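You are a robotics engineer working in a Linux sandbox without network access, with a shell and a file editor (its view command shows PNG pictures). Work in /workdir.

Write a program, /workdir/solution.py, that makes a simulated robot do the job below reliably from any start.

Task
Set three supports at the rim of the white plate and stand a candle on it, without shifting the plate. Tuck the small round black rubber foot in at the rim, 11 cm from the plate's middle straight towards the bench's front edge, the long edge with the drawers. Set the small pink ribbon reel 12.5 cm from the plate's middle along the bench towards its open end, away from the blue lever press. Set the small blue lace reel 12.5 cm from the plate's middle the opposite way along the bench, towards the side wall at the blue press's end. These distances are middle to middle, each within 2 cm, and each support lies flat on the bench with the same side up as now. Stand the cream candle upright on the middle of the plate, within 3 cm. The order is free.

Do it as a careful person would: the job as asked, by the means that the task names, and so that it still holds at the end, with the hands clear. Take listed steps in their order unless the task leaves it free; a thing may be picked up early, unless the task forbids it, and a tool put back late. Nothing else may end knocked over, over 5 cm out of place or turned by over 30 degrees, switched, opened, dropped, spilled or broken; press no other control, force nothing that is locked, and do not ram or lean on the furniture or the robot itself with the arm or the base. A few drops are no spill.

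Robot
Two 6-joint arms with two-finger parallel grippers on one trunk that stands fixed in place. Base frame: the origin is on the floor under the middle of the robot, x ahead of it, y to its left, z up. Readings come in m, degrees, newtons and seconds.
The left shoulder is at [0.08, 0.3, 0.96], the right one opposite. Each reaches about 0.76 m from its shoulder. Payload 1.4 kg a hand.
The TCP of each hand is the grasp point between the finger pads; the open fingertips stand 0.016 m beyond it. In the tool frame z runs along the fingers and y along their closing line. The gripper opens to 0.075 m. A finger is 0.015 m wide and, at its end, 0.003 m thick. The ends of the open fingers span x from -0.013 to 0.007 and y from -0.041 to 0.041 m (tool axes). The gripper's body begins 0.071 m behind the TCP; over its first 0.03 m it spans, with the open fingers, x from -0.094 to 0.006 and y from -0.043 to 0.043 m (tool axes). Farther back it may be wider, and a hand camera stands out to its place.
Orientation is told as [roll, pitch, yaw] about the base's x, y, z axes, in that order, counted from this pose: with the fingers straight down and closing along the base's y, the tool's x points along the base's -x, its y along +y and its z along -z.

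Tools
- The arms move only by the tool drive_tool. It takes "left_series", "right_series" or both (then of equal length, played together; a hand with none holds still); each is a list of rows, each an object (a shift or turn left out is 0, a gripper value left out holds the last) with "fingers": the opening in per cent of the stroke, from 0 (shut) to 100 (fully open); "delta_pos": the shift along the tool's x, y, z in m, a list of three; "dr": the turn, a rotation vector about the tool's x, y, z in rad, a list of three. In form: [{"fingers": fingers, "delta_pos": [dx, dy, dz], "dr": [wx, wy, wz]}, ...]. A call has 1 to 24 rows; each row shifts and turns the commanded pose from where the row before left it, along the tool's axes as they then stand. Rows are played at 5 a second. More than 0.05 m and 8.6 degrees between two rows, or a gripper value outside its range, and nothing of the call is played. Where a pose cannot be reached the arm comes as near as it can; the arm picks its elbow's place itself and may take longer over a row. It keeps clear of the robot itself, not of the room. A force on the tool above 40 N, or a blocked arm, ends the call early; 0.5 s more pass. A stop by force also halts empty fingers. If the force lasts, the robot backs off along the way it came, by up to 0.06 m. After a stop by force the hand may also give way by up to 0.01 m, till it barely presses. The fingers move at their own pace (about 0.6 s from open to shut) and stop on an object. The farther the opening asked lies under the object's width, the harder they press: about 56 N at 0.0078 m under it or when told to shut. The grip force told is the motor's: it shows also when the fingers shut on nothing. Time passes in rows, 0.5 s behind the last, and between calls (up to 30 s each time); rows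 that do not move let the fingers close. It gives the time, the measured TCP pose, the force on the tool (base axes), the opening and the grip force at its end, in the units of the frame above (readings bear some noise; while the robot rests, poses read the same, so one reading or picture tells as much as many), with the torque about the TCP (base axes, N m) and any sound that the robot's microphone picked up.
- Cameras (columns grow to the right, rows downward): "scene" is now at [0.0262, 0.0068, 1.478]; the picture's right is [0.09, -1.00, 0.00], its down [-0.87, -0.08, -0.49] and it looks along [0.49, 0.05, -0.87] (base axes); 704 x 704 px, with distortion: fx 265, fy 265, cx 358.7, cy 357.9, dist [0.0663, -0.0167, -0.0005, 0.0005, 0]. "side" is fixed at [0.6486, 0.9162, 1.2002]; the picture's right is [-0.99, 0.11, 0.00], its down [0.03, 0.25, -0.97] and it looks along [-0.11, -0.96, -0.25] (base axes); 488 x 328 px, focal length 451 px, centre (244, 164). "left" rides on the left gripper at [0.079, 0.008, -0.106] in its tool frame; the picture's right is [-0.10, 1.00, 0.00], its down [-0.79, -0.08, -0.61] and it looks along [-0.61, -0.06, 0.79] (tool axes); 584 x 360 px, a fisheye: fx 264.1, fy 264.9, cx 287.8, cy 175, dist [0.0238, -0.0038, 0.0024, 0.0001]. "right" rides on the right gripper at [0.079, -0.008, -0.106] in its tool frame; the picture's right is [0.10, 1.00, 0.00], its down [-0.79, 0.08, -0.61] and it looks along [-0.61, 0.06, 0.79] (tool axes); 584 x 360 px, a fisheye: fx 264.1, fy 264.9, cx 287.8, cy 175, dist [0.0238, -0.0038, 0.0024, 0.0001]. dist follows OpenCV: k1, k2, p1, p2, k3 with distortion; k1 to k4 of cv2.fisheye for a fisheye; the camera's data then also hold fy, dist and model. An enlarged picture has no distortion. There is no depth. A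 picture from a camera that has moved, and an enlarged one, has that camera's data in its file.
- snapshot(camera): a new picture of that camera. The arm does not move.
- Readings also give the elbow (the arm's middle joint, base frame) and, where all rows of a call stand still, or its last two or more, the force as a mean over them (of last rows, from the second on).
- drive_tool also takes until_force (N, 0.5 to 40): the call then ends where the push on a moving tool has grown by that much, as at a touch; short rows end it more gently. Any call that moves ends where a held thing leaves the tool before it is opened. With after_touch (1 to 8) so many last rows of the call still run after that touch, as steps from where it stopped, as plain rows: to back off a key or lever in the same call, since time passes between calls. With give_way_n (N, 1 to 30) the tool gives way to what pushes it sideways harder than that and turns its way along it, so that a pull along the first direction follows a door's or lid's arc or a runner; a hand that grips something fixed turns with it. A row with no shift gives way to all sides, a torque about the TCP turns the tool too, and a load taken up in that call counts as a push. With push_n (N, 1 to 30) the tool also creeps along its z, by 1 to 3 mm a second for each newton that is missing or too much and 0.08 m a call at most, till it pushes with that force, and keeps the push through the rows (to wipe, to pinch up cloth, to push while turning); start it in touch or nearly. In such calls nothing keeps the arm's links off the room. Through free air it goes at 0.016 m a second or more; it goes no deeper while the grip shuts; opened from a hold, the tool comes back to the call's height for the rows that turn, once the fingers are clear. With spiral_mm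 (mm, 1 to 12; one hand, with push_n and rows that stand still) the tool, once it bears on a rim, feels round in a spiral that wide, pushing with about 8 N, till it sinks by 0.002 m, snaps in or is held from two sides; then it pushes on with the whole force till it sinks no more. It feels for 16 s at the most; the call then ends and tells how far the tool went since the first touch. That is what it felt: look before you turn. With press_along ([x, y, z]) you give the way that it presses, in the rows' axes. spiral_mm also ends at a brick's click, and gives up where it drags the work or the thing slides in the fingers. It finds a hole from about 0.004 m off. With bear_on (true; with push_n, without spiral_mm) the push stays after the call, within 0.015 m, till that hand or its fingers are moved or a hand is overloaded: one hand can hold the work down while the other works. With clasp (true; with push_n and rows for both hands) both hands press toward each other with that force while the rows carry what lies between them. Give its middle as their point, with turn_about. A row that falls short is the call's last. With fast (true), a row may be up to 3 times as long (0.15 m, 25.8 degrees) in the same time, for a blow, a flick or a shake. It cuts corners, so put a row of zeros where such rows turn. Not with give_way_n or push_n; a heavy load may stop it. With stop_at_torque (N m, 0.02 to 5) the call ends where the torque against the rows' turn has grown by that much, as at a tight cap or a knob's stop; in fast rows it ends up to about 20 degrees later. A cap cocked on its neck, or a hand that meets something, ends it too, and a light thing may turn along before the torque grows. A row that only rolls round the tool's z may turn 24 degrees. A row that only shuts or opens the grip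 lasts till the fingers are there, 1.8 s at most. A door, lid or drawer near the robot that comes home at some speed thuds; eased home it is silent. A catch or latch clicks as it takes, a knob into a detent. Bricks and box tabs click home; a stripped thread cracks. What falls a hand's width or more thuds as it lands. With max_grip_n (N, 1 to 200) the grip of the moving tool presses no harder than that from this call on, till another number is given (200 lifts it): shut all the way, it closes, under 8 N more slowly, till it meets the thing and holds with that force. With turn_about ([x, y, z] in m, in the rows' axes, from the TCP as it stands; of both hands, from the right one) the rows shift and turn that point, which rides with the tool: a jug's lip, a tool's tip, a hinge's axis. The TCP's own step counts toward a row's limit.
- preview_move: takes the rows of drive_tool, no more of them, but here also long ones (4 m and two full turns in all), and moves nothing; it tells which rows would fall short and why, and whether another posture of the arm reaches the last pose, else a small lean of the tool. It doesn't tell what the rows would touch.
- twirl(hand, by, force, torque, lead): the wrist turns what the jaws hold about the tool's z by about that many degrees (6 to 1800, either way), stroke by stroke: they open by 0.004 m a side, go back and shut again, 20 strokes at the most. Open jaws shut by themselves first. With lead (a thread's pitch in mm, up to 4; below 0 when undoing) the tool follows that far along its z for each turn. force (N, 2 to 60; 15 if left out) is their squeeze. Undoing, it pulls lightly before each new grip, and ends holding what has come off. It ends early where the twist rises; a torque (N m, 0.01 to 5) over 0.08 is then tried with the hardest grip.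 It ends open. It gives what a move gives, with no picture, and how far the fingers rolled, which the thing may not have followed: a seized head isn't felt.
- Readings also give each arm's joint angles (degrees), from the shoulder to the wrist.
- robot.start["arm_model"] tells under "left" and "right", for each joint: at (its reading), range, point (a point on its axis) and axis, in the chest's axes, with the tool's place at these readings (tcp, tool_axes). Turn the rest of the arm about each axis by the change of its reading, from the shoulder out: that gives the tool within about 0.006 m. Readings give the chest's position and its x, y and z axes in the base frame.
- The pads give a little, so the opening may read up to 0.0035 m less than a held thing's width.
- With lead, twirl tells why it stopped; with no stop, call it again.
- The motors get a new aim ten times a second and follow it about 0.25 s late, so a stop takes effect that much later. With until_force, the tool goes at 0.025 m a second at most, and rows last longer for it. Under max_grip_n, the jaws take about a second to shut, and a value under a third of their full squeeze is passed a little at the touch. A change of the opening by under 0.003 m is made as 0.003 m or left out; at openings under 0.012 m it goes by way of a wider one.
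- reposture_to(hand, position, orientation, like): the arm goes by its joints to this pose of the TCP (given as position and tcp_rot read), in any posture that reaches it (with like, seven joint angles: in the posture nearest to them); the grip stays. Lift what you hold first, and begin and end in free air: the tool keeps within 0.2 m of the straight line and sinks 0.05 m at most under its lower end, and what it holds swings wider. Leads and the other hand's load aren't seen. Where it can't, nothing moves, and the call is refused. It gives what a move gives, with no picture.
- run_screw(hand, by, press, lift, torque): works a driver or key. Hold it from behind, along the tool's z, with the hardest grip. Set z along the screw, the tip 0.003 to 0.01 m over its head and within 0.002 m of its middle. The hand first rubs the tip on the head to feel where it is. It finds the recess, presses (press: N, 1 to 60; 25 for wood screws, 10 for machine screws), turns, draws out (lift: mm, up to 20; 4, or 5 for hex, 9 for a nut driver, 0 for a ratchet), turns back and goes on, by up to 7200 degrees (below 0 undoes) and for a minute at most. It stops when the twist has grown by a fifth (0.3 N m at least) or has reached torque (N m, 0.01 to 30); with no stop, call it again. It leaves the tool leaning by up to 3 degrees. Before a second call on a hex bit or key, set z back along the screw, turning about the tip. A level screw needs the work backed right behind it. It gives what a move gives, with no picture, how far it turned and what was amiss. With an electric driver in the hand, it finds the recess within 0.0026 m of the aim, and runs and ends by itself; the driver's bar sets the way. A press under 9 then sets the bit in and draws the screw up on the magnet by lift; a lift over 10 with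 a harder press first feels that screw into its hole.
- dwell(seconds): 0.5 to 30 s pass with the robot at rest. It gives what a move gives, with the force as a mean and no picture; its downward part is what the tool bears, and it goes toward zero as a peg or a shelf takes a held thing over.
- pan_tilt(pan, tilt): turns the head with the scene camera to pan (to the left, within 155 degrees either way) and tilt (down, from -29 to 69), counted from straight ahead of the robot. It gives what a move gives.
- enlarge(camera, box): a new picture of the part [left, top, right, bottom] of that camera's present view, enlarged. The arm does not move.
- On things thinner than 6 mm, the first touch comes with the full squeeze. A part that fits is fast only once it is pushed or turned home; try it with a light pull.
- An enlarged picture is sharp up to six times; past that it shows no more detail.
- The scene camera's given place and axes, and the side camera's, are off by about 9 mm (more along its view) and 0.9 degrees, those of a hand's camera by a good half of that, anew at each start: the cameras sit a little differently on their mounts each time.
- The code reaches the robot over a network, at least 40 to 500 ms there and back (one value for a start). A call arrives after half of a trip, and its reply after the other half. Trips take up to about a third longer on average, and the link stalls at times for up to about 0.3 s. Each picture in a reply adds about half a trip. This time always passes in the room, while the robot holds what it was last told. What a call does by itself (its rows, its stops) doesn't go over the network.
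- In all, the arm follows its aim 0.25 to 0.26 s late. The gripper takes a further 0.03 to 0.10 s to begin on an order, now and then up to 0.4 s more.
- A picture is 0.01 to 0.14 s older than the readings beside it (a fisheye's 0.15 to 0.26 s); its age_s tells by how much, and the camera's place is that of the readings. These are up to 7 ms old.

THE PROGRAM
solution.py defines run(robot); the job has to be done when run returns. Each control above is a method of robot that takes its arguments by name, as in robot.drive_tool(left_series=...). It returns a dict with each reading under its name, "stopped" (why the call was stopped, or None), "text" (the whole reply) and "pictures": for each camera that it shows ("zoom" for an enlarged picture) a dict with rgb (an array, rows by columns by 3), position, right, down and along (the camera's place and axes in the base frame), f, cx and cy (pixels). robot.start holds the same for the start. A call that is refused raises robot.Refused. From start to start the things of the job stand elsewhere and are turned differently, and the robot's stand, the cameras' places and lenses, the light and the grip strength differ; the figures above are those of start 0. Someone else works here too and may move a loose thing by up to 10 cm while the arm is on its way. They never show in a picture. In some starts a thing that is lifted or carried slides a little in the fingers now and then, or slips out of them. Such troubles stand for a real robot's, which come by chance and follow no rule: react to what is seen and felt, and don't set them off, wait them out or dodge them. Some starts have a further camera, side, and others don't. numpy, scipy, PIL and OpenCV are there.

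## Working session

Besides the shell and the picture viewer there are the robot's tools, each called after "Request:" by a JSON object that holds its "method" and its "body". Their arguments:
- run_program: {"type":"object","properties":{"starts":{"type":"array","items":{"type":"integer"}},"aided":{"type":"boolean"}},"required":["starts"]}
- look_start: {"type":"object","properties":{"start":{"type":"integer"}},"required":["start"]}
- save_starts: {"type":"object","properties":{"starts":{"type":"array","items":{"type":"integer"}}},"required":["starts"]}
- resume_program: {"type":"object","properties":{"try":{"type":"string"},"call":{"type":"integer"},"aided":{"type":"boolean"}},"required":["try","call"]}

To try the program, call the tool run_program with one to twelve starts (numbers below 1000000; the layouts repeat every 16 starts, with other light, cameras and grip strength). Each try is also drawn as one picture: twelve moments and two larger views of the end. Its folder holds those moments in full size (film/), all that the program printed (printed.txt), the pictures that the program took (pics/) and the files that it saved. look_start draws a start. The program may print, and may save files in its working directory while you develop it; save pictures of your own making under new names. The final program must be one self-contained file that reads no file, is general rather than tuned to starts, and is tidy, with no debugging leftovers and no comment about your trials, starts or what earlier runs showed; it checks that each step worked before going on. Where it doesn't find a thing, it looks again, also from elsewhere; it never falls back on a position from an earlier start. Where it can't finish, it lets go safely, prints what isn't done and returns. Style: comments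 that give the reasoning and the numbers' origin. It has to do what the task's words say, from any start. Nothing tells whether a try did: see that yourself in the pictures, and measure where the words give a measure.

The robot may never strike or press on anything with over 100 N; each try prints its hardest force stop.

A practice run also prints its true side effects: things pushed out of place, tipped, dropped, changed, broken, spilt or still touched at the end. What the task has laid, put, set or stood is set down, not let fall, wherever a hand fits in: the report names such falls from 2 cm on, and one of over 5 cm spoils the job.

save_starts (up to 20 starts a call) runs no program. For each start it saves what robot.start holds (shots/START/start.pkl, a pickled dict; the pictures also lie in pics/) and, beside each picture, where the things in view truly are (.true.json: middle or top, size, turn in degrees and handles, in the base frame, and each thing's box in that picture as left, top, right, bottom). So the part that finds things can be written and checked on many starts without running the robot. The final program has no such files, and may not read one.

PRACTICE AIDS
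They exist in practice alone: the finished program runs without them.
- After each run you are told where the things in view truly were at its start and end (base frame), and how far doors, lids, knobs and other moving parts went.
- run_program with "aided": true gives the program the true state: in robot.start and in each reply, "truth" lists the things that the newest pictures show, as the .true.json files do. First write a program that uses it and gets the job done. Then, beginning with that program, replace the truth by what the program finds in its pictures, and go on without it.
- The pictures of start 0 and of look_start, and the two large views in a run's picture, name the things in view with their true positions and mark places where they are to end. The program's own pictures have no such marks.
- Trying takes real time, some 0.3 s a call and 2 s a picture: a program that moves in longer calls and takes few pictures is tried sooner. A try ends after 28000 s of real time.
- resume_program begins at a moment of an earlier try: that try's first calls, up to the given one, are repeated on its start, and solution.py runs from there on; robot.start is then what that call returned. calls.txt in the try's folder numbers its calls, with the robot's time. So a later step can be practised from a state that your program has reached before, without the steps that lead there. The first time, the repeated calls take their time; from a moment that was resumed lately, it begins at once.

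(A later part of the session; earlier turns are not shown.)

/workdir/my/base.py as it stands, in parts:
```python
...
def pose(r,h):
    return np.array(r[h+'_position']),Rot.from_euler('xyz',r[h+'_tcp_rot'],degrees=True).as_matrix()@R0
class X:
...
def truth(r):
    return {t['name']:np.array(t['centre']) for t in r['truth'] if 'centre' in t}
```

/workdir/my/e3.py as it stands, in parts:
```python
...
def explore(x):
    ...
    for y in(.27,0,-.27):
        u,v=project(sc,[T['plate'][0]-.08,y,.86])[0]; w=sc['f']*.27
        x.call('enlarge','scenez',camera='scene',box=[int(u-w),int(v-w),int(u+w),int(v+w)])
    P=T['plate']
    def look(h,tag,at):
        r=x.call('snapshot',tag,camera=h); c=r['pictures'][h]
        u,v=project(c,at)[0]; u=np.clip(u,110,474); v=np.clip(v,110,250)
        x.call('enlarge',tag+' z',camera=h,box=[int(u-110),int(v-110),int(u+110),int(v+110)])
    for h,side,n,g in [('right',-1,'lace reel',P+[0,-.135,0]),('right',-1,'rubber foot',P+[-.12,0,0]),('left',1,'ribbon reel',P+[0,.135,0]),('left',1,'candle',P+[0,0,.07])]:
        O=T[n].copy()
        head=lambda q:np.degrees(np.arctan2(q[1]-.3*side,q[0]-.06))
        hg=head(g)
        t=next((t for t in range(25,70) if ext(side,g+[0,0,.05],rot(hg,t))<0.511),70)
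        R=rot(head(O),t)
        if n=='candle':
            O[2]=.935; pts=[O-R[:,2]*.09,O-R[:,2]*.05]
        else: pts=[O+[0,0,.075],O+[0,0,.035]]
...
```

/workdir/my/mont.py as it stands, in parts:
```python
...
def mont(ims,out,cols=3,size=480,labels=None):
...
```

View /workdir/my/m.png

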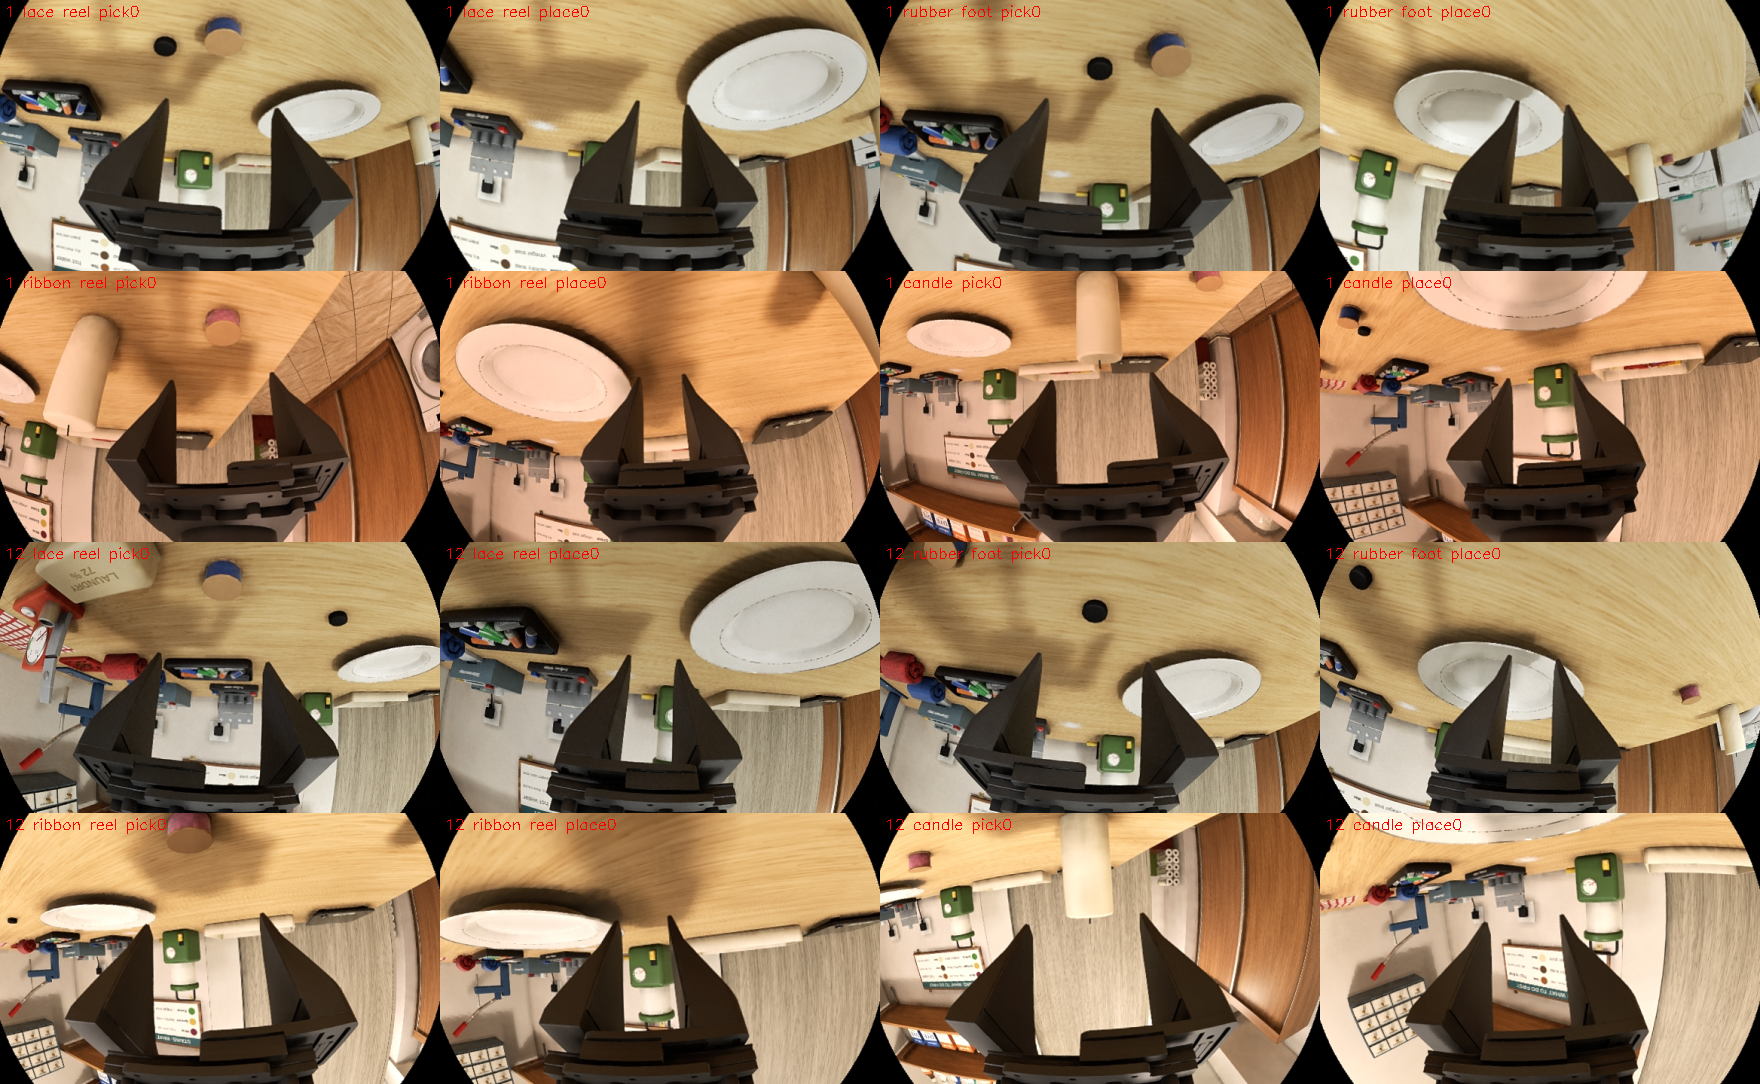

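```bash
cd /workdir; cat > my/vis.py <<'E'
import numpy as np, cv2
from scipy.spatial.transform import Rotation as Rot
UP=np.array([0.,0.,1.])
SIZE={'plate':(0.105,0.024),'candle':(0.024,0.100),'ribbon reel':(0.016,0.020),'lace reel':(0.016,0.020),'rubber foot':(0.011,0.009)}
BAND=0.0146; FLANGE=0.0015; RIM=0.002
def unit(v): return v/np.maximum(np.linalg.norm(v,axis=-1,keepdims=True),1e-12)
def ramp(x,a,b): return np.clip((x-a)/(b-a),0,1)
class View:
    def __init__(s,pic,wood_at=None):
        s.pic=pic; s.origin=np.array(pic['position'],float)
        s.axes=np.c_[pic['right'],pic['down'],pic['along']]
        s.log=np.log(cv2.GaussianBlur(pic['rgb'].astype(np.float32),(0,0),0.7)+10)
        s.blind=np.zeros(s.log.shape[:2],np.uint8)
        if pic.get('model')=='fisheye':
            v,u=np.indices(s.blind.shape); s.blind[np.hypot(u-pic['cx'],v-pic['cy'])>290]=1
    def project(s,P):
        c=s.pic; x,y,z=np.moveaxis((P-s.origin)@s.axes,-1,0); z=np.maximum(z,1e-3); d=c.get('dist')
        if c.get('model')=='fisheye':
            r=np.hypot(x,y)+1e-12; t=np.arctan2(r,z); t2=t*t
            k=t*(1+t2*(d[0]+t2*(d[1]+t2*(d[2]+t2*d[3]))))/r; u,v=x*k,y*k
        else:
            u,v=x/z,y/z
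            if d is not None:
                r2=np.minimum(u*u+v*v,3); k=1+r2*(d[0]+r2*(d[1]+r2*d[4]))
                u,v=u*k+2*d[2]*u*v+d[3]*(r2+2*u*u),v*k+d[2]*(r2+2*v*v)+2*d[3]*u*v
        return np.stack([c['cx']+c['f']*u,c['cy']+c.get('fy',c['f'])*v],-1)
    def sample(s,im,P):
        uv=(s.project(P)-0.5).astype(np.float32).reshape(-1,2); n=len(uv)
        uv=np.resize(uv,(n//1000+1,1000,2))
        o=cv2.remap(im,uv,None,cv2.INTER_LINEAR,borderValue=(np.nan,)*4)
        return o.reshape(-1,*im.shape[2:])[:n].reshape(P.shape[:-1]+im.shape[2:])
    def prepare(s,at):
        s.log[s.blind>0]=np.nan
        g=np.linspace(-.17,.17,35); P=np.stack(np.meshgrid(g,g,[0]),-1).reshape(-1,3)+at
        c=s.sample(s.log,P); c=c[np.isfinite(c[:,0])]
        y=(c[:,0]+c[:,1])/2-c[:,2]
        s.wood=np.median(c[y>=np.percentile(y,50)],0)
        d=s.log-s.wood
        s.light=d.mean(-1); s.red=d[...,0]-d[...,1]; s.blue=d[...,2]-(d[...,0]+d[...,1])/2
    def likeness(s,name):
        if name=='plate': return ramp(s.blue,.2,.4)*ramp(s.light,-.7,-.35)
        if name=='candle': return ramp(s.blue,.08,.26)*ramp(s.light,-.8,-.45)
        if name=='ribbon reel': return ramp(s.red,.12,.36)*ramp(s.blue,.12,.36)
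        if name=='lace reel': return ramp(s.blue,.5,.9)*ramp(-s.light,.2,.5)
        return ramp(-s.light,.9,1.5)*ramp(-s.blue,-1.1,-.8)
def outline(name,base,axis,eye,n=14):
    r,h=SIZE[name]; base=np.asarray(base)[...,None,:]
    to=eye-base; rise=(to@axis)[...,None]; to=to-rise*axis
    far=np.linalg.norm(to,axis=-1,keepdims=True); to=to/far; side=np.cross(axis,to)
    t=np.linspace(-1,1,n)[:,None]; P=[];T=[]
    def arc(rad,z,ang,sense):
        P.append(base+rad*(np.cos(ang)*to+np.sin(ang)*side)+z*axis)
        T.append(sense*(np.cos(ang)*side-np.sin(ang)*to))
    if name=='plate':
        t=np.linspace(-1,1,2*n)[:,None]
        arc(r,h-RIM,t*1.52,1); arc(r,h-.0005,np.pi+t*1.52,1)
    else:
        lo,hi,w=(FLANGE,h-FLANGE,BAND) if 'reel' in name else (0,h,r)
        edge=np.arccos(np.minimum(w/far,.9))
        arc(w,lo,t*edge*.85,1)
        if 'reel' in name: arc(r,hi,t*edge*.7,-1)
        else:
            above=rise>h
            arc(r,h,np.where(above,np.pi+t*(np.pi-edge)*.85,t*edge*.85),np.where(above,1,-1))
        k=max(2,int(n*h/r/4)); z=lo+(hi-lo)*np.linspace(.1,.7 if 'reel' in name else .9,k)[:,None]
        for sg in(1,-1):
            P.append(base+w*(np.cos(edge)*to+sg*np.sin(edge)*side)+z*axis)
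            T.append(np.broadcast_to(sg*axis,P[-1].shape))
    P=np.concatenate(P,-2);T=np.concatenate(T,-2)
    return P,unit(np.cross(T,eye-P))
DEPTH={'plate':.005,'candle':.005,'ribbon reel':.0035,'lace reel':.0035,'rubber foot':.0035}
def match(v,like,name,bases,axis,d=None):
    P,M=outline(name,bases,axis,v.origin,7); d=d or DEPTH[name]
    i,o=v.sample(like,P-d*M),v.sample(like,P+d*M)
    c=i*(1-o)-.5*(1-i); ok=np.isfinite(c)
    return np.nansum(c,-1)/np.maximum(ok.sum(-1),.6*c.shape[-1])
def search(v,like,name,centre,span,zspan,axis=UP):
    st=DEPTH[name]; g=np.arange(-span,span+1e-6,st*1.3); gz=np.arange(-zspan,zspan+1e-6,st)
    B=np.stack(np.meshgrid(g,g,gz),-1).reshape(-1,3)+centre
    sc=np.concatenate([match(v,like,name,B[i:i+4000],axis) for i in range(0,len(B),4000)])
    i=np.argmax(sc); return B[i],sc[i]
def edges(v,like,name,base,axis,reach):
    P,M=outline(name,base,axis,v.origin,20)
    px=np.linalg.norm(P-v.origin,axis=-1,keepdims=True)/v.pic['f']
    n=int(max(reach/px.mean(),2.5)*2)+5
    s=np.arange(-n,n+1)*.5*px
    Q=P[:,None]+s[...,None]*M[:,None]
    c=np.exp(.5*v.sample(v.log,Q)-.5*v.wood); l=v.sample(like,Q)
    jump=np.linalg.norm(c[:,7:-3]-c[:,3:-7],axis=-1)
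    ins=(l[:,:-10]+l[:,1:-9])/2; out=(l[:,10:]+l[:,9:-1])/2
    g=np.nan_to_num(jump*(.1+ins)*(1.15-out))*np.exp(-.7*np.linspace(-1,1,jump.shape[1])**2)
    k=np.clip(np.argmax(g,1),1,g.shape[1]-2); i=np.arange(len(k))
    a,b,d=(jump[i,k+j] for j in(-1,0,1))
    off=np.nan_to_num(np.clip((a-d)/np.minimum(2*(a-2*b+d),-1e-6),-1,1))
    ok=np.isfinite(c[i,k]).all(-1)&np.isfinite(c[i,k+10]).all(-1)&np.isfinite(a+d)
    w=np.where(ok,ramp(g[i,k],.01,.06),0)
    return P,M,s[i,k+5]+off*.5*px[:,0],w,px[:,0],ok
def fit(v,like,name,base,axis=UP,lean=.07,shift=.03):
    b0,a0=np.array(base,float),np.array(axis,float); base,axis=b0.copy(),a0.copy()
    for reach in (2,1.5,1,.6,.3,.3):
        reach*=DEPTH[name]
        P,M,s,w,px,ok=edges(v,like,name,base,axis,reach)
        J=np.c_[M,np.cross(P-base,M)]; x=np.zeros(6)
        pw=1/np.r_[np.broadcast_to(shift,3),lean,lean,lean]**2; x0=np.r_[b0-base,np.cross(axis,a0)]
        sig=np.hypot(.7*px,.0003)
        for it in range(8):
            e=s-J@x; W=w/sig**2/(1+(e/np.maximum(sig,reach*.6**it))**2)/4
            H=J.T@(W[:,None]*J)+np.diag(pw)
            x=np.linalg.solve(H,J.T@(W*s)+pw*x0)
        base=base+x[:3]; axis=Rot.from_rotvec(x[3:]).apply(axis)
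    good=(w>.5)&(abs(s-J@x)<2*sig)
    return dict(base=base,axis=axis,good=good.sum()/max(ok.sum(),1),seen=ok.mean(),cov=np.linalg.inv(H),E=P+s[:,None]*M,inl=good,ok=ok)
def draw(v,im,name,f,col=(0,255,0)):
    P,_=outline(name,f['base'],f['axis'],v.origin,20)
    for p in v.project(P): cv2.circle(im,tuple(int(round(a-.5)) for a in np.clip(p,-9e3,9e3)),0,col,1)
    for p,g,o in zip(v.project(f['E']),f['inl'],f['ok']):
        if o and not g: cv2.circle(im,tuple(int(round(a-.5)) for a in p),1,(0,0,255),-1)
def finger_points(width,sg):
    P=[]
    for z,xf in[(.016,-.006),(.008,-.013),(0,-.019),(-.012,-.029),(-.031,-.049),(-.046,-.09),(-.06,-.09)]:
        t=.003+.33*(.016-z)
        for x,tt in[(.007+.05*(.016-z),t),(xf,max(.003,.4*t))]:
            P+=[[x,sg*width/2,z],[x,sg*(width/2+tt),z]]
    return np.array(P)
def mask_hand(v,p,R,width,grow):
    for sg in(1,-1):
        uv=v.project(p+finger_points(width,sg)@R.T)
        cv2.fillConvexPoly(v.blind,cv2.convexHull(np.clip(uv,-3000,3000).astype(np.int32)),1)
    k=int(grow*v.pic['f']/.14)*2+1
    v.blind=cv2.dilate(v.blind,cv2.getStructuringElement(cv2.MORPH_ELLIPSE,(k,k)))
E
cat > my/t1.py <<'E'
import sys,time; sys.path.insert(0,'my')
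from base import *; from mont import mont; from vis import *
ims=[];lab=[]
np.set_printoptions(suppress=True,linewidth=200)
for s in sys.argv[1].split(','):
    log=pickle.load(open(f'runs/004_start{s}/log.pkl','rb')); T={}
    for tag,k,r in log:
        if 'left_position' in r: last=r
        if 'truth' in r: T.update(truth(r))
        if not('pick' in tag or 'place' in tag): continue
        h=k['camera']; pic=list(r['pictures'].values())[0]
        name='plate' if 'place' in tag else tag.split(' pick')[0]
        v=View(pic); p,R=pose(last,h); mask_hand(v,p,R,last[h+'_width'],.006)
        at=T[name]*[1,1,0]+[0,0,.86]
        try: v.prepare(at)
        except Exception as e: print(s,tag,'nowood'); continue
        like=v.likeness(name); t=time.time()
        b,sc=search(v,like,name,at,.03,.02)
        f=fit(v,like,name,b)
        w=np.cross(f['axis'],UP); Rw=Rot.from_rotvec(w)
        loc=p+Rw.apply(f['base']-p)
        hd=unit(R[:,1]*[1,1,0]); 
        print(s,f'{tag:22s} m={sc:.2f} good={f["good"]:.2f} seen={f["seen"]:.2f} pitch={np.degrees(w@hd):5.1f} roll={np.degrees(w@np.cross(hd,UP)):5.1f} sd={np.degrees(np.sqrt(f["cov"][3,3]+f["cov"][4,4])):.1f} off={((loc-at)*1000).round(1)}')
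        im=pic['rgb'][:,:,::-1].copy(); im[v.blind>0]//=2; draw(v,im,name,f); ims.append(im); lab.append(s+' '+tag)
z=[i for i,l in enumerate(lab) if l.endswith('z')]
mont([ims[i] for i in z],'my/m.png',6,320,[lab[i] for i in z])
E
python3 my/t1.py 1,12
```

```text
1 lace reel pick0        m=0.28 good=0.73 seen=1.00 pitch= -0.1 roll=  1.9 sd=2.9 off=[-6.   4.1 -7. ]
1 lace reel pick0 z      m=0.34 good=0.73 seen=1.00 pitch= -0.8 roll=  1.7 sd=2.1 off=[-5.4  4.  -6.9]
1 lace reel pick1        m=0.56 good=0.87 seen=1.00 pitch= -1.9 roll=  2.4 sd=2.6 off=[-1.   4.9 -9.3]
1 lace reel pick1 z      m=0.60 good=0.85 seen=1.00 pitch= -0.6 roll=  1.5 sd=2.0 off=[-4.   3.5 -7. ]
1 lace reel place0       m=0.87 good=1.00 seen=0.75 pitch= -1.7 roll=  2.3 sd=0.5 off=[-2.2  6.9 -7.5]
1 lace reel place0 z     m=0.99 good=1.00 seen=0.60 pitch= -1.5 roll=  2.4 sd=0.5 off=[-1.7  7.2 -7.6]
1 rubber foot pick0      m=1.00 good=1.00 seen=1.00 pitch= -2.2 roll=  0.5 sd=4.8 off=[  7.    3.  -17.1]
1 rubber foot pick0 z    m=1.00 good=0.94 seen=1.00 pitch= -3.0 roll=  0.9 sd=4.1 off=[  5.2   3.2 -14. ]
1 rubber foot pick1      m=1.00 good=1.00 seen=1.00 pitch= -2.6 roll=  0.9 sd=4.5 off=[  7.    4.7 -16.3]
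1 rubber foot pick1 z    m=1.00 good=0.94 seen=1.00 pitch= -2.7 roll=  1.1 sd=3.8 off=[  4.3   4.4 -13.6]
1 rubber foot place0     m=0.62 good=1.00 seen=0.62 pitch= -2.2 roll=  2.2 sd=0.6 off=[-5.6 -0.9 -6.1]
1 rubber foot place0 z   m=0.46 good=1.00 seen=0.44 pitch= -1.9 roll=  2.5 sd=0.5 off=[-4.9 -0.7 -5.5]
1 ribbon reel pick0      m=-0.05 good=0.00 seen=0.12 pitch=  0.0 roll=  0.0 sd=5.7 off=[-30. -30. -20.]
1 ribbon reel pick0 z    m=-0.07 good=0.67 seen=1.00 pitch=  2.6 roll= -0.9 sd=2.6 off=[14.8  9.9 -7.4]
1 ribbon reel pick1      m=0.12 good=0.79 seen=1.00 pitch= -0.1 roll= -1.8 sd=3.3 off=[20.5  9.6 -8.2]
1 ribbon reel pick1 z    m=0.14 good=0.77 seen=1.00 pitch= -0.8 roll= -2.6 sd=2.8 off=[ 27.   10.5 -12. ]
1 ribbon reel place0     m=0.84 good=1.00 seen=0.74 pitch=  3.4 roll= -1.4 sd=0.6 off=[-1.3 -4.4 -3.3]
1 ribbon reel place0 z   m=0.71 good=1.00 seen=0.44 pitch=  3.6 roll= -1.7 sd=0.8 off=[-1.2 -3.8 -2.2]
1 candle pick0           m=0.51 good=0.65 seen=0.86 pitch=  3.0 roll= -2.9 sd=2.6 off=[ 4.7  1.1 -7.7]
1 candle pick0 z         m=0.45 good=0.75 seen=1.00 pitch=  3.4 roll= -2.8 sd=1.8 off=[9.  0.2 2.4]
1 candle pick1           m=0.28 good=0.47 seen=1.00 pitch=  1.0 roll= -3.0 sd=3.5 off=[24.5 -2.2  0.9]
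1 candle pick1 z         m=0.29 good=0.61 seen=1.00 pitch=  2.9 roll= -2.8 sd=1.8 off=[10.1  1.4  6.5]
1 candle place0          m=0.32 good=0.98 seen=0.59 pitch=  4.2 roll= -1.9 sd=1.5 off=[ 5.7 -5.1  4.2]
1 candle place0 z        m=-0.21 good=0.00 seen=0.31 pitch=  0.0 roll=  0.0 sd=5.7 off=[-30.   9. -20.]
12 lace reel pick0        m=0.62 good=0.87 seen=1.00 pitch=  0.5 roll= -0.0 sd=2.7 off=[ 8.6 -3.2 -0.4]
12 lace reel pick0 z      m=0.26 good=0.85 seen=1.00 pitch=  1.5 roll= -0.6 sd=2.1 off=[ 3.3 -3.   3.7]
12 lace reel pick1        m=0.84 good=0.94 seen=1.00 pitch=  0.8 roll= -0.5 sd=2.6 off=[ 6.2 -3.6  3.1]
12 lace reel pick1 z      m=0.76 good=0.88 seen=1.00 pitch=  2.1 roll= -0.4 sd=2.3 off=[ 3.5 -3.4  4.8]
12 lace reel place0       m=0.38 good=0.98 seen=0.69 pitch=  1.5 roll= -0.8 sd=0.6 off=[-5.2 -3.3  3.4]
12 lace reel place0 z     m=-0.33 good=0.27 seen=0.70 pitch=  0.2 roll= -3.0 sd=1.0 off=[27.4  5.1 -9.1]
12 rubber foot pick0      m=0.92 good=1.00 seen=1.00 pitch= -1.4 roll= -0.2 sd=4.7 off=[16.4 -2.1 -5.3]
12 rubber foot pick0 z    m=0.94 good=0.98 seen=1.00 pitch= -2.1 roll= -0.5 sd=4.0 off=[14.6 -2.5 -2.5]
12 rubber foot pick1      m=0.95 good=1.00 seen=1.00 pitch= -1.5 roll= -0.6 sd=4.0 off=[14.5 -3.6 -2.1]
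12 rubber foot pick1 z    m=0.88 good=0.96 seen=1.00 pitch= -1.1 roll= -0.9 sd=3.3 off=[12.4 -3.9 -0.5]
12 rubber foot place0     m=0.58 good=1.00 seen=0.44 pitch=  0.3 roll= -2.6 sd=0.8 off=[0.8 5.5 5.5]
12 rubber foot place0 z   m=0.38 good=0.97 seen=0.38 pitch=  0.8 roll= -2.4 sd=0.6 off=[3.7 5.3 3.2]
12 ribbon reel pick0      m=0.06 good=0.33 seen=0.69 pitch=  0.8 roll= -1.9 sd=4.4 off=[-11.8  -9.4   3.8]
12 ribbon reel pick0 z    m=0.08 good=0.63 seen=1.00 pitch=  4.1 roll= -0.3 sd=2.9 off=[-13.6  -8.3   3.8]
12 ribbon reel pick1      m=0.21 good=0.56 seen=1.00 pitch= -0.4 roll=  0.7 sd=3.9 off=[  3.  -18.1  -0.8]
12 ribbon reel pick1 z    m=0.25 good=0.50 seen=1.00 pitch= -0.6 roll= -1.1 sd=3.3 off=[ -1.4 -13.4   1.2]
12 ribbon reel place0     m=0.88 good=0.89 seen=0.71 pitch=  3.0 roll=  0.2 sd=0.5 off=[-19.  -12.2   4.3]
12 ribbon reel place0 z   m=0.71 good=0.97 seen=0.46 pitch=  2.5 roll=  0.2 sd=0.7 off=[-23.7  -5.3   6.9]
12 candle pick0           m=0.35 good=0.78 seen=0.84 pitch=  2.2 roll= -1.9 sd=2.0 off=[ -7.6 -10.4   3.8]
12 candle pick0 z         m=0.35 good=0.84 seen=1.00 pitch=  2.8 roll= -1.1 sd=1.5 off=[-8.2 -9.9  3.2]
12 candle pick1           m=0.00 good=0.36 seen=1.00 pitch=  2.2 roll= -0.6 sd=2.7 off=[-7.1 -8.7  4.2]
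12 candle pick1 z         m=0.14 good=0.59 seen=1.00 pitch=  1.0 roll= -1.5 sd=1.7 off=[-6.5 -9.3  5.2]
12 candle place0          m=0.00 good=0.00 seen=0.00 pitch=  0.0 roll=  0.0 sd=5.7 off=[-30. -30. -20.]
12 candle place0 z        m=0.00 good=0.62 seen=0.26 pitch=  2.2 roll= -1.7 sd=4.6 off=[-11.1 -23.9  -2.6]
```

View /workdir/my/m.png

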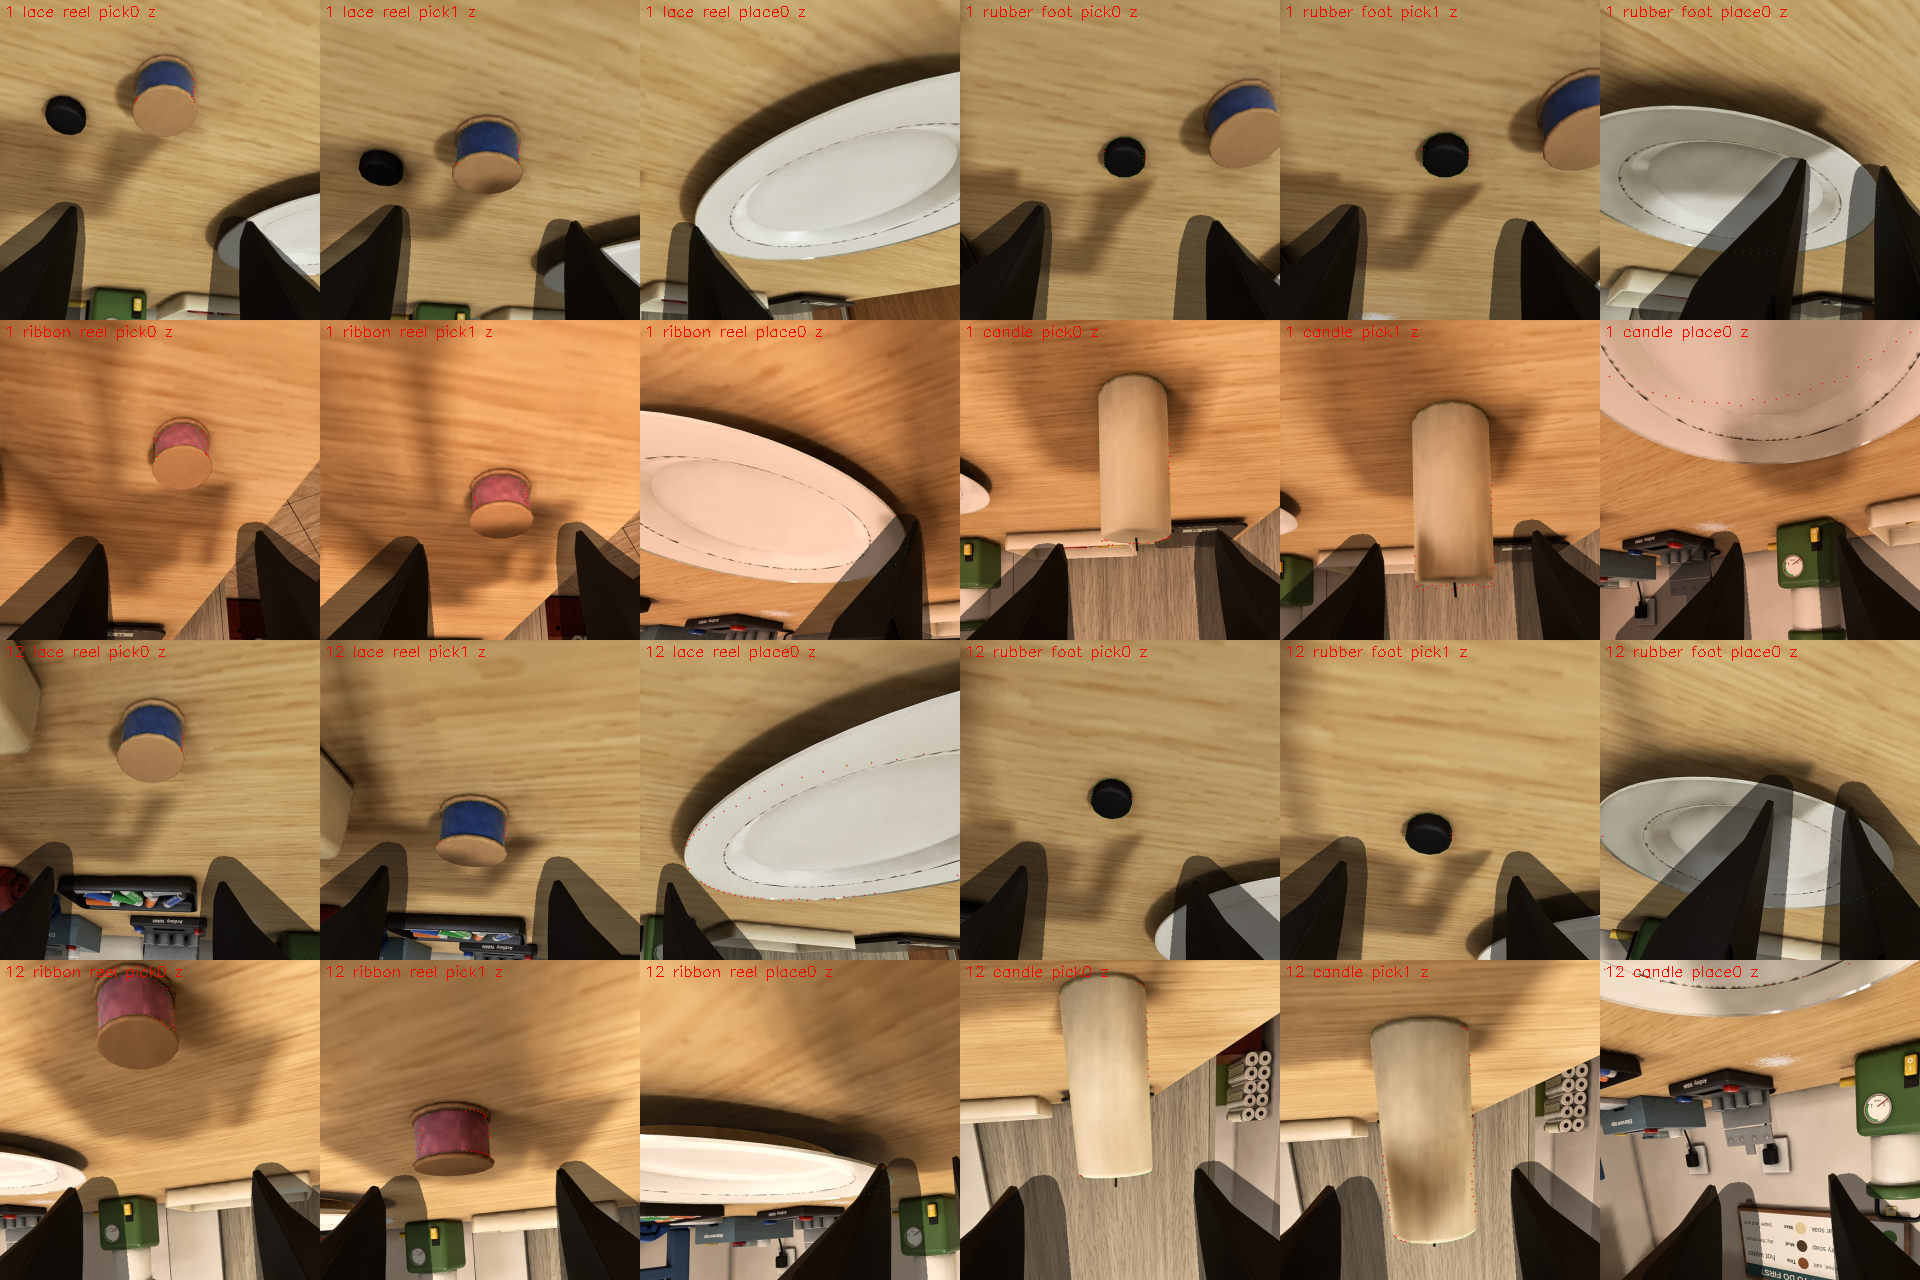

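```bash
cd /workdir; cat > my/t2.py <<'E'
import sys,time; sys.path.insert(0,'my')
from base import *; from mont import mont; from vis import *
ims=[];lab=[]
np.set_printoptions(suppress=True,linewidth=200,precision=2)
def like2(v,name):
    if name=='plate': return ramp(v.blue,.05,.3)
    if name=='candle': return ramp(v.blue,.0,.2)
    if name=='ribbon reel': return ramp(v.red+v.blue,.15,.55)*ramp(v.red,0,.15)
    return v.likeness(name)
for s in '1,3,4,6,12,13'.split(','):
    log=pickle.load(open(f'runs/004_start{s}/log.pkl','rb')); T={}
    for tag,k,r in log:
        if 'left_position' in r: last=r
        if 'truth' in r: T.update(truth(r))
        if not(tag.endswith('pick1 z') or (tag.endswith('reel place0'))): continue
        h=k['camera']; pic=list(r['pictures'].values())[0]
        name='plate' if 'place' in tag else tag.split(' pick')[0]
        v=View(pic); p,R=pose(last,h); mask_hand(v,p,R,last[h+'_width'],.006)
        at=T[name]*[1,1,0]+[0,0,.86]
        try: v.prepare(at)
        except: continue
        like=like2(v,name)
        b,sc=search(v,like,name,at,.03,.02)
        f=fit(v,like,name,b)
        P,M=outline(name,f['base'],f['axis'],v.origin)
        F=np.dstack([v.light,v.red,v.blue])
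        i=v.sample(F,P-.003*M); o=v.sample(F,P+.004*M)
        q=lambda a:' '.join(str(np.nanpercentile(a[:,j],[10,50,90])) for j in range(3))
        print(f'{s:2s} {name[:6]:6s} m={sc:.2f} g={f["good"]:.2f} in {q(i)} out-blue {np.nanpercentile(o[:,2],[10,50,90])}')
        if name in('rubber foot','ribbon reel') and s in('3','4','6','12'):
            im=pic['rgb'][:,:,::-1].copy()
            if name=='rubber foot': im=(255*(im/255.)**.45).astype(np.uint8)
            u,w=v.project(f['base']+UP*SIZE[name][1]/2).astype(int); d=70 if name=='rubber foot' else 95
            draw(v,im,name,f); ims.append(im[max(w-d,0):w+d,max(u-d,0):u+d]); lab.append(s)
mont(ims,'my/m.png',4,380,lab)
E
python3 my/t2.py 2>/dev/null| sort -k2,2 -s
```

```text
1  candle m=0.47 g=0.70 in [-0.07  0.1   0.39] [-0.16 -0.14 -0.05] [0.08 0.23 0.29] out-blue [-0.08  0.05  0.35]
3  candle m=0.51 g=0.34 in [-0.15  0.13  0.24] [-0.15 -0.13 -0.09] [0.18 0.25 0.33] out-blue [-0.06  0.1   0.36]
4  candle m=0.53 g=0.66 in [-0.18  0.1   0.4 ] [-0.17 -0.13 -0.06] [0.1  0.22 0.29] out-blue [-0.06  0.03  0.32]
6  candle m=0.56 g=0.41 in [-0.29  0.09  0.34] [-0.15 -0.14 -0.08] [0.18 0.31 0.33] out-blue [-0.16  0.04  0.3 ]
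1  lace r m=0.60 g=0.85 in [-0.79 -0.64 -0.11] [-0.46 -0.33  0.02] [-0.02  0.89  1.11] out-blue [-0.03 -0.01  0.03]
3  lace r m=0.94 g=1.00 in [-1.18 -0.99 -0.84] [-0.59 -0.44 -0.26] [0.74 1.03 1.28] out-blue [-0.12 -0.06  0.01]
4  lace r m=0.71 g=0.88 in [-0.65 -0.57 -0.15] [-0.49 -0.39  0.04] [0.01 1.01 1.21] out-blue [-0.02  0.01  0.04]
6  lace r m=0.57 g=0.85 in [-0.58 -0.48 -0.04] [-0.48 -0.35  0.  ] [0.04 0.93 1.14] out-blue [-0.01  0.03  0.04]
1  plate  m=0.98 g=1.00 in [0.23 0.28 0.3 ] [-0.13 -0.12 -0.12] [0.38 0.39 0.39] out-blue [-0.22 -0.01  0.05]
1  plate  m=0.96 g=1.00 in [0.3  0.31 0.33] [-0.16 -0.14 -0.12] [0.38 0.39 0.4 ] out-blue [-0.25 -0.01  0.03]
3  plate  m=0.67 g=1.00 in [0.34 0.36 0.38] [-0.15 -0.14 -0.14] [0.41 0.41 0.42] out-blue [-0.09  0.1   0.13]
3  plate  m=0.77 g=0.98 in [0.13 0.25 0.29] [-0.06 -0.05 -0.05] [0.28 0.31 0.32] out-blue [-0.28 -0.08 -0.03]
4  plate  m=0.89 g=1.00 in [0.26 0.29 0.31] [-0.11 -0.1  -0.1 ] [0.34 0.35 0.35] out-blue [-0.27 -0.04  0.01]
4  plate  m=1.00 g=1.00 in [0.37 0.4  0.42] [-0.17 -0.17 -0.17] [0.44 0.44 0.45] out-blue [-0.15  0.02  0.07]
6  plate  m=0.92 g=1.00 in [0.22 0.25 0.26] [-0.11 -0.11 -0.11] [0.33 0.34 0.35] out-blue [-0.24 -0.04 -0.  ]
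6  plate  m=1.00 g=0.99 in [0.29 0.34 0.4 ] [-0.14 -0.14 -0.14] [0.4  0.41 0.42] out-blue [-0.21  0.04  0.07]
1  ribbon m=0.81 g=0.94 in [-0.02  0.1   0.26] [0.   0.22 0.27] [0.07 0.38 0.41] out-blue [0.02 0.07 0.1 ]
3  ribbon m=0.83 g=1.00 in [-0.38 -0.15 -0.  ] [0.27 0.33 0.35] [0.33 0.34 0.36] out-blue [0.02 0.07 0.09]
4  ribbon m=0.72 g=0.92 in [0.19 0.28 0.4 ] [0.   0.19 0.24] [0.09 0.42 0.44] out-blue [0.05 0.11 0.12]
6  ribbon m=0.85 g=0.94 in [-0.7  -0.3   0.02] [0.08 0.3  0.39] [-0.02  0.3   0.41] out-blue [-0.12 -0.05 -0.03]
1  rubber m=1.00 g=0.94 in [-1.8  -1.65 -1.58] [-0.23 -0.18 -0.12] [0.32 0.42 0.47] out-blue [-0.01  0.03  0.06]
3  rubber m=0.98 g=0.96 in [-1.75 -1.53 -1.48] [-0.23 -0.16 -0.1 ] [0.29 0.42 0.46] out-blue [-0.01  0.01  0.04]
4  rubber m=1.00 g=0.96 in [-1.7  -1.64 -1.55] [-0.25 -0.18 -0.08] [0.3  0.42 0.47] out-blue [0.   0.04 0.09]
6  rubber m=0.97 g=1.00 in [-1.54 -1.48 -1.4 ] [-0.23 -0.18 -0.14] [0.32 0.43 0.48] out-blue [-0.    0.05  0.09]
12 candle m=0.36 g=0.68 in [-0.33 -0.06  0.18] [-0.12 -0.09 -0.03] [0.08 0.19 0.24] out-blue [-0.05  0.25  0.29]
13 candle m=0.33 g=0.60 in [-0.36  0.04  0.25] [-0.13 -0.1  -0.02] [0.02 0.17 0.26] out-blue [-0.06  0.16  0.3 ]
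12 lace r m=0.76 g=0.88 in [-0.59 -0.47 -0.27] [-0.54 -0.37 -0.02] [0.14 1.01 1.23] out-blue [-0.05  0.01  0.05]
13 lace r m=0.35 g=0.87 in [-0.7  -0.32 -0.06] [-0.5  -0.37 -0.29] [0.77 0.99 1.24] out-blue [0.08 0.11 0.12]
12 plate  m=1.00 g=0.98 in [0.24 0.28 0.29] [-0.11 -0.1  -0.1 ] [0.31 0.32 0.32] out-blue [-0.26 -0.09 -0.05]
12 plate  m=0.59 g=0.66 in [0.48 0.73 0.8 ] [-0.25 -0.21 -0.1 ] [0.12 0.46 0.5 ] out-blue [-0.01  0.11  0.19]
13 plate  m=0.72 g=0.98 in [0.28 0.3  0.31] [-0.12 -0.11 -0.11] [0.37 0.38 0.38] out-blue [-0.22  0.01  0.06]
13 plate  m=0.93 g=1.00 in [0.42 0.45 0.48] [-0.17 -0.17 -0.16] [0.43 0.44 0.45] out-blue [-0.12  0.08  0.11]
12 ribbon m=0.96 g=0.88 in [-0.95 -0.31  0.05] [0.23 0.35 0.47] [0.05 0.3  0.41] out-blue [-0.03 -0.02  0.04]
13 ribbon m=0.88 g=0.96 in [-0.27 -0.11  0.07] [0.15 0.3  0.33] [0.12 0.32 0.38] out-blue [-0.06 -0.03  0.03]
12 rubber m=0.88 g=0.96 in [-1.52 -1.46 -1.39] [-0.22 -0.16 -0.11] [0.31 0.42 0.48] out-blue [-0.03  0.01  0.06]
13 rubber m=0.98 g=0.96 in [-1.75 -1.66 -1.41] [-0.23 -0.17 -0.12] [0.32 0.44 0.51] out-blue [0.01 0.04 0.07]
```

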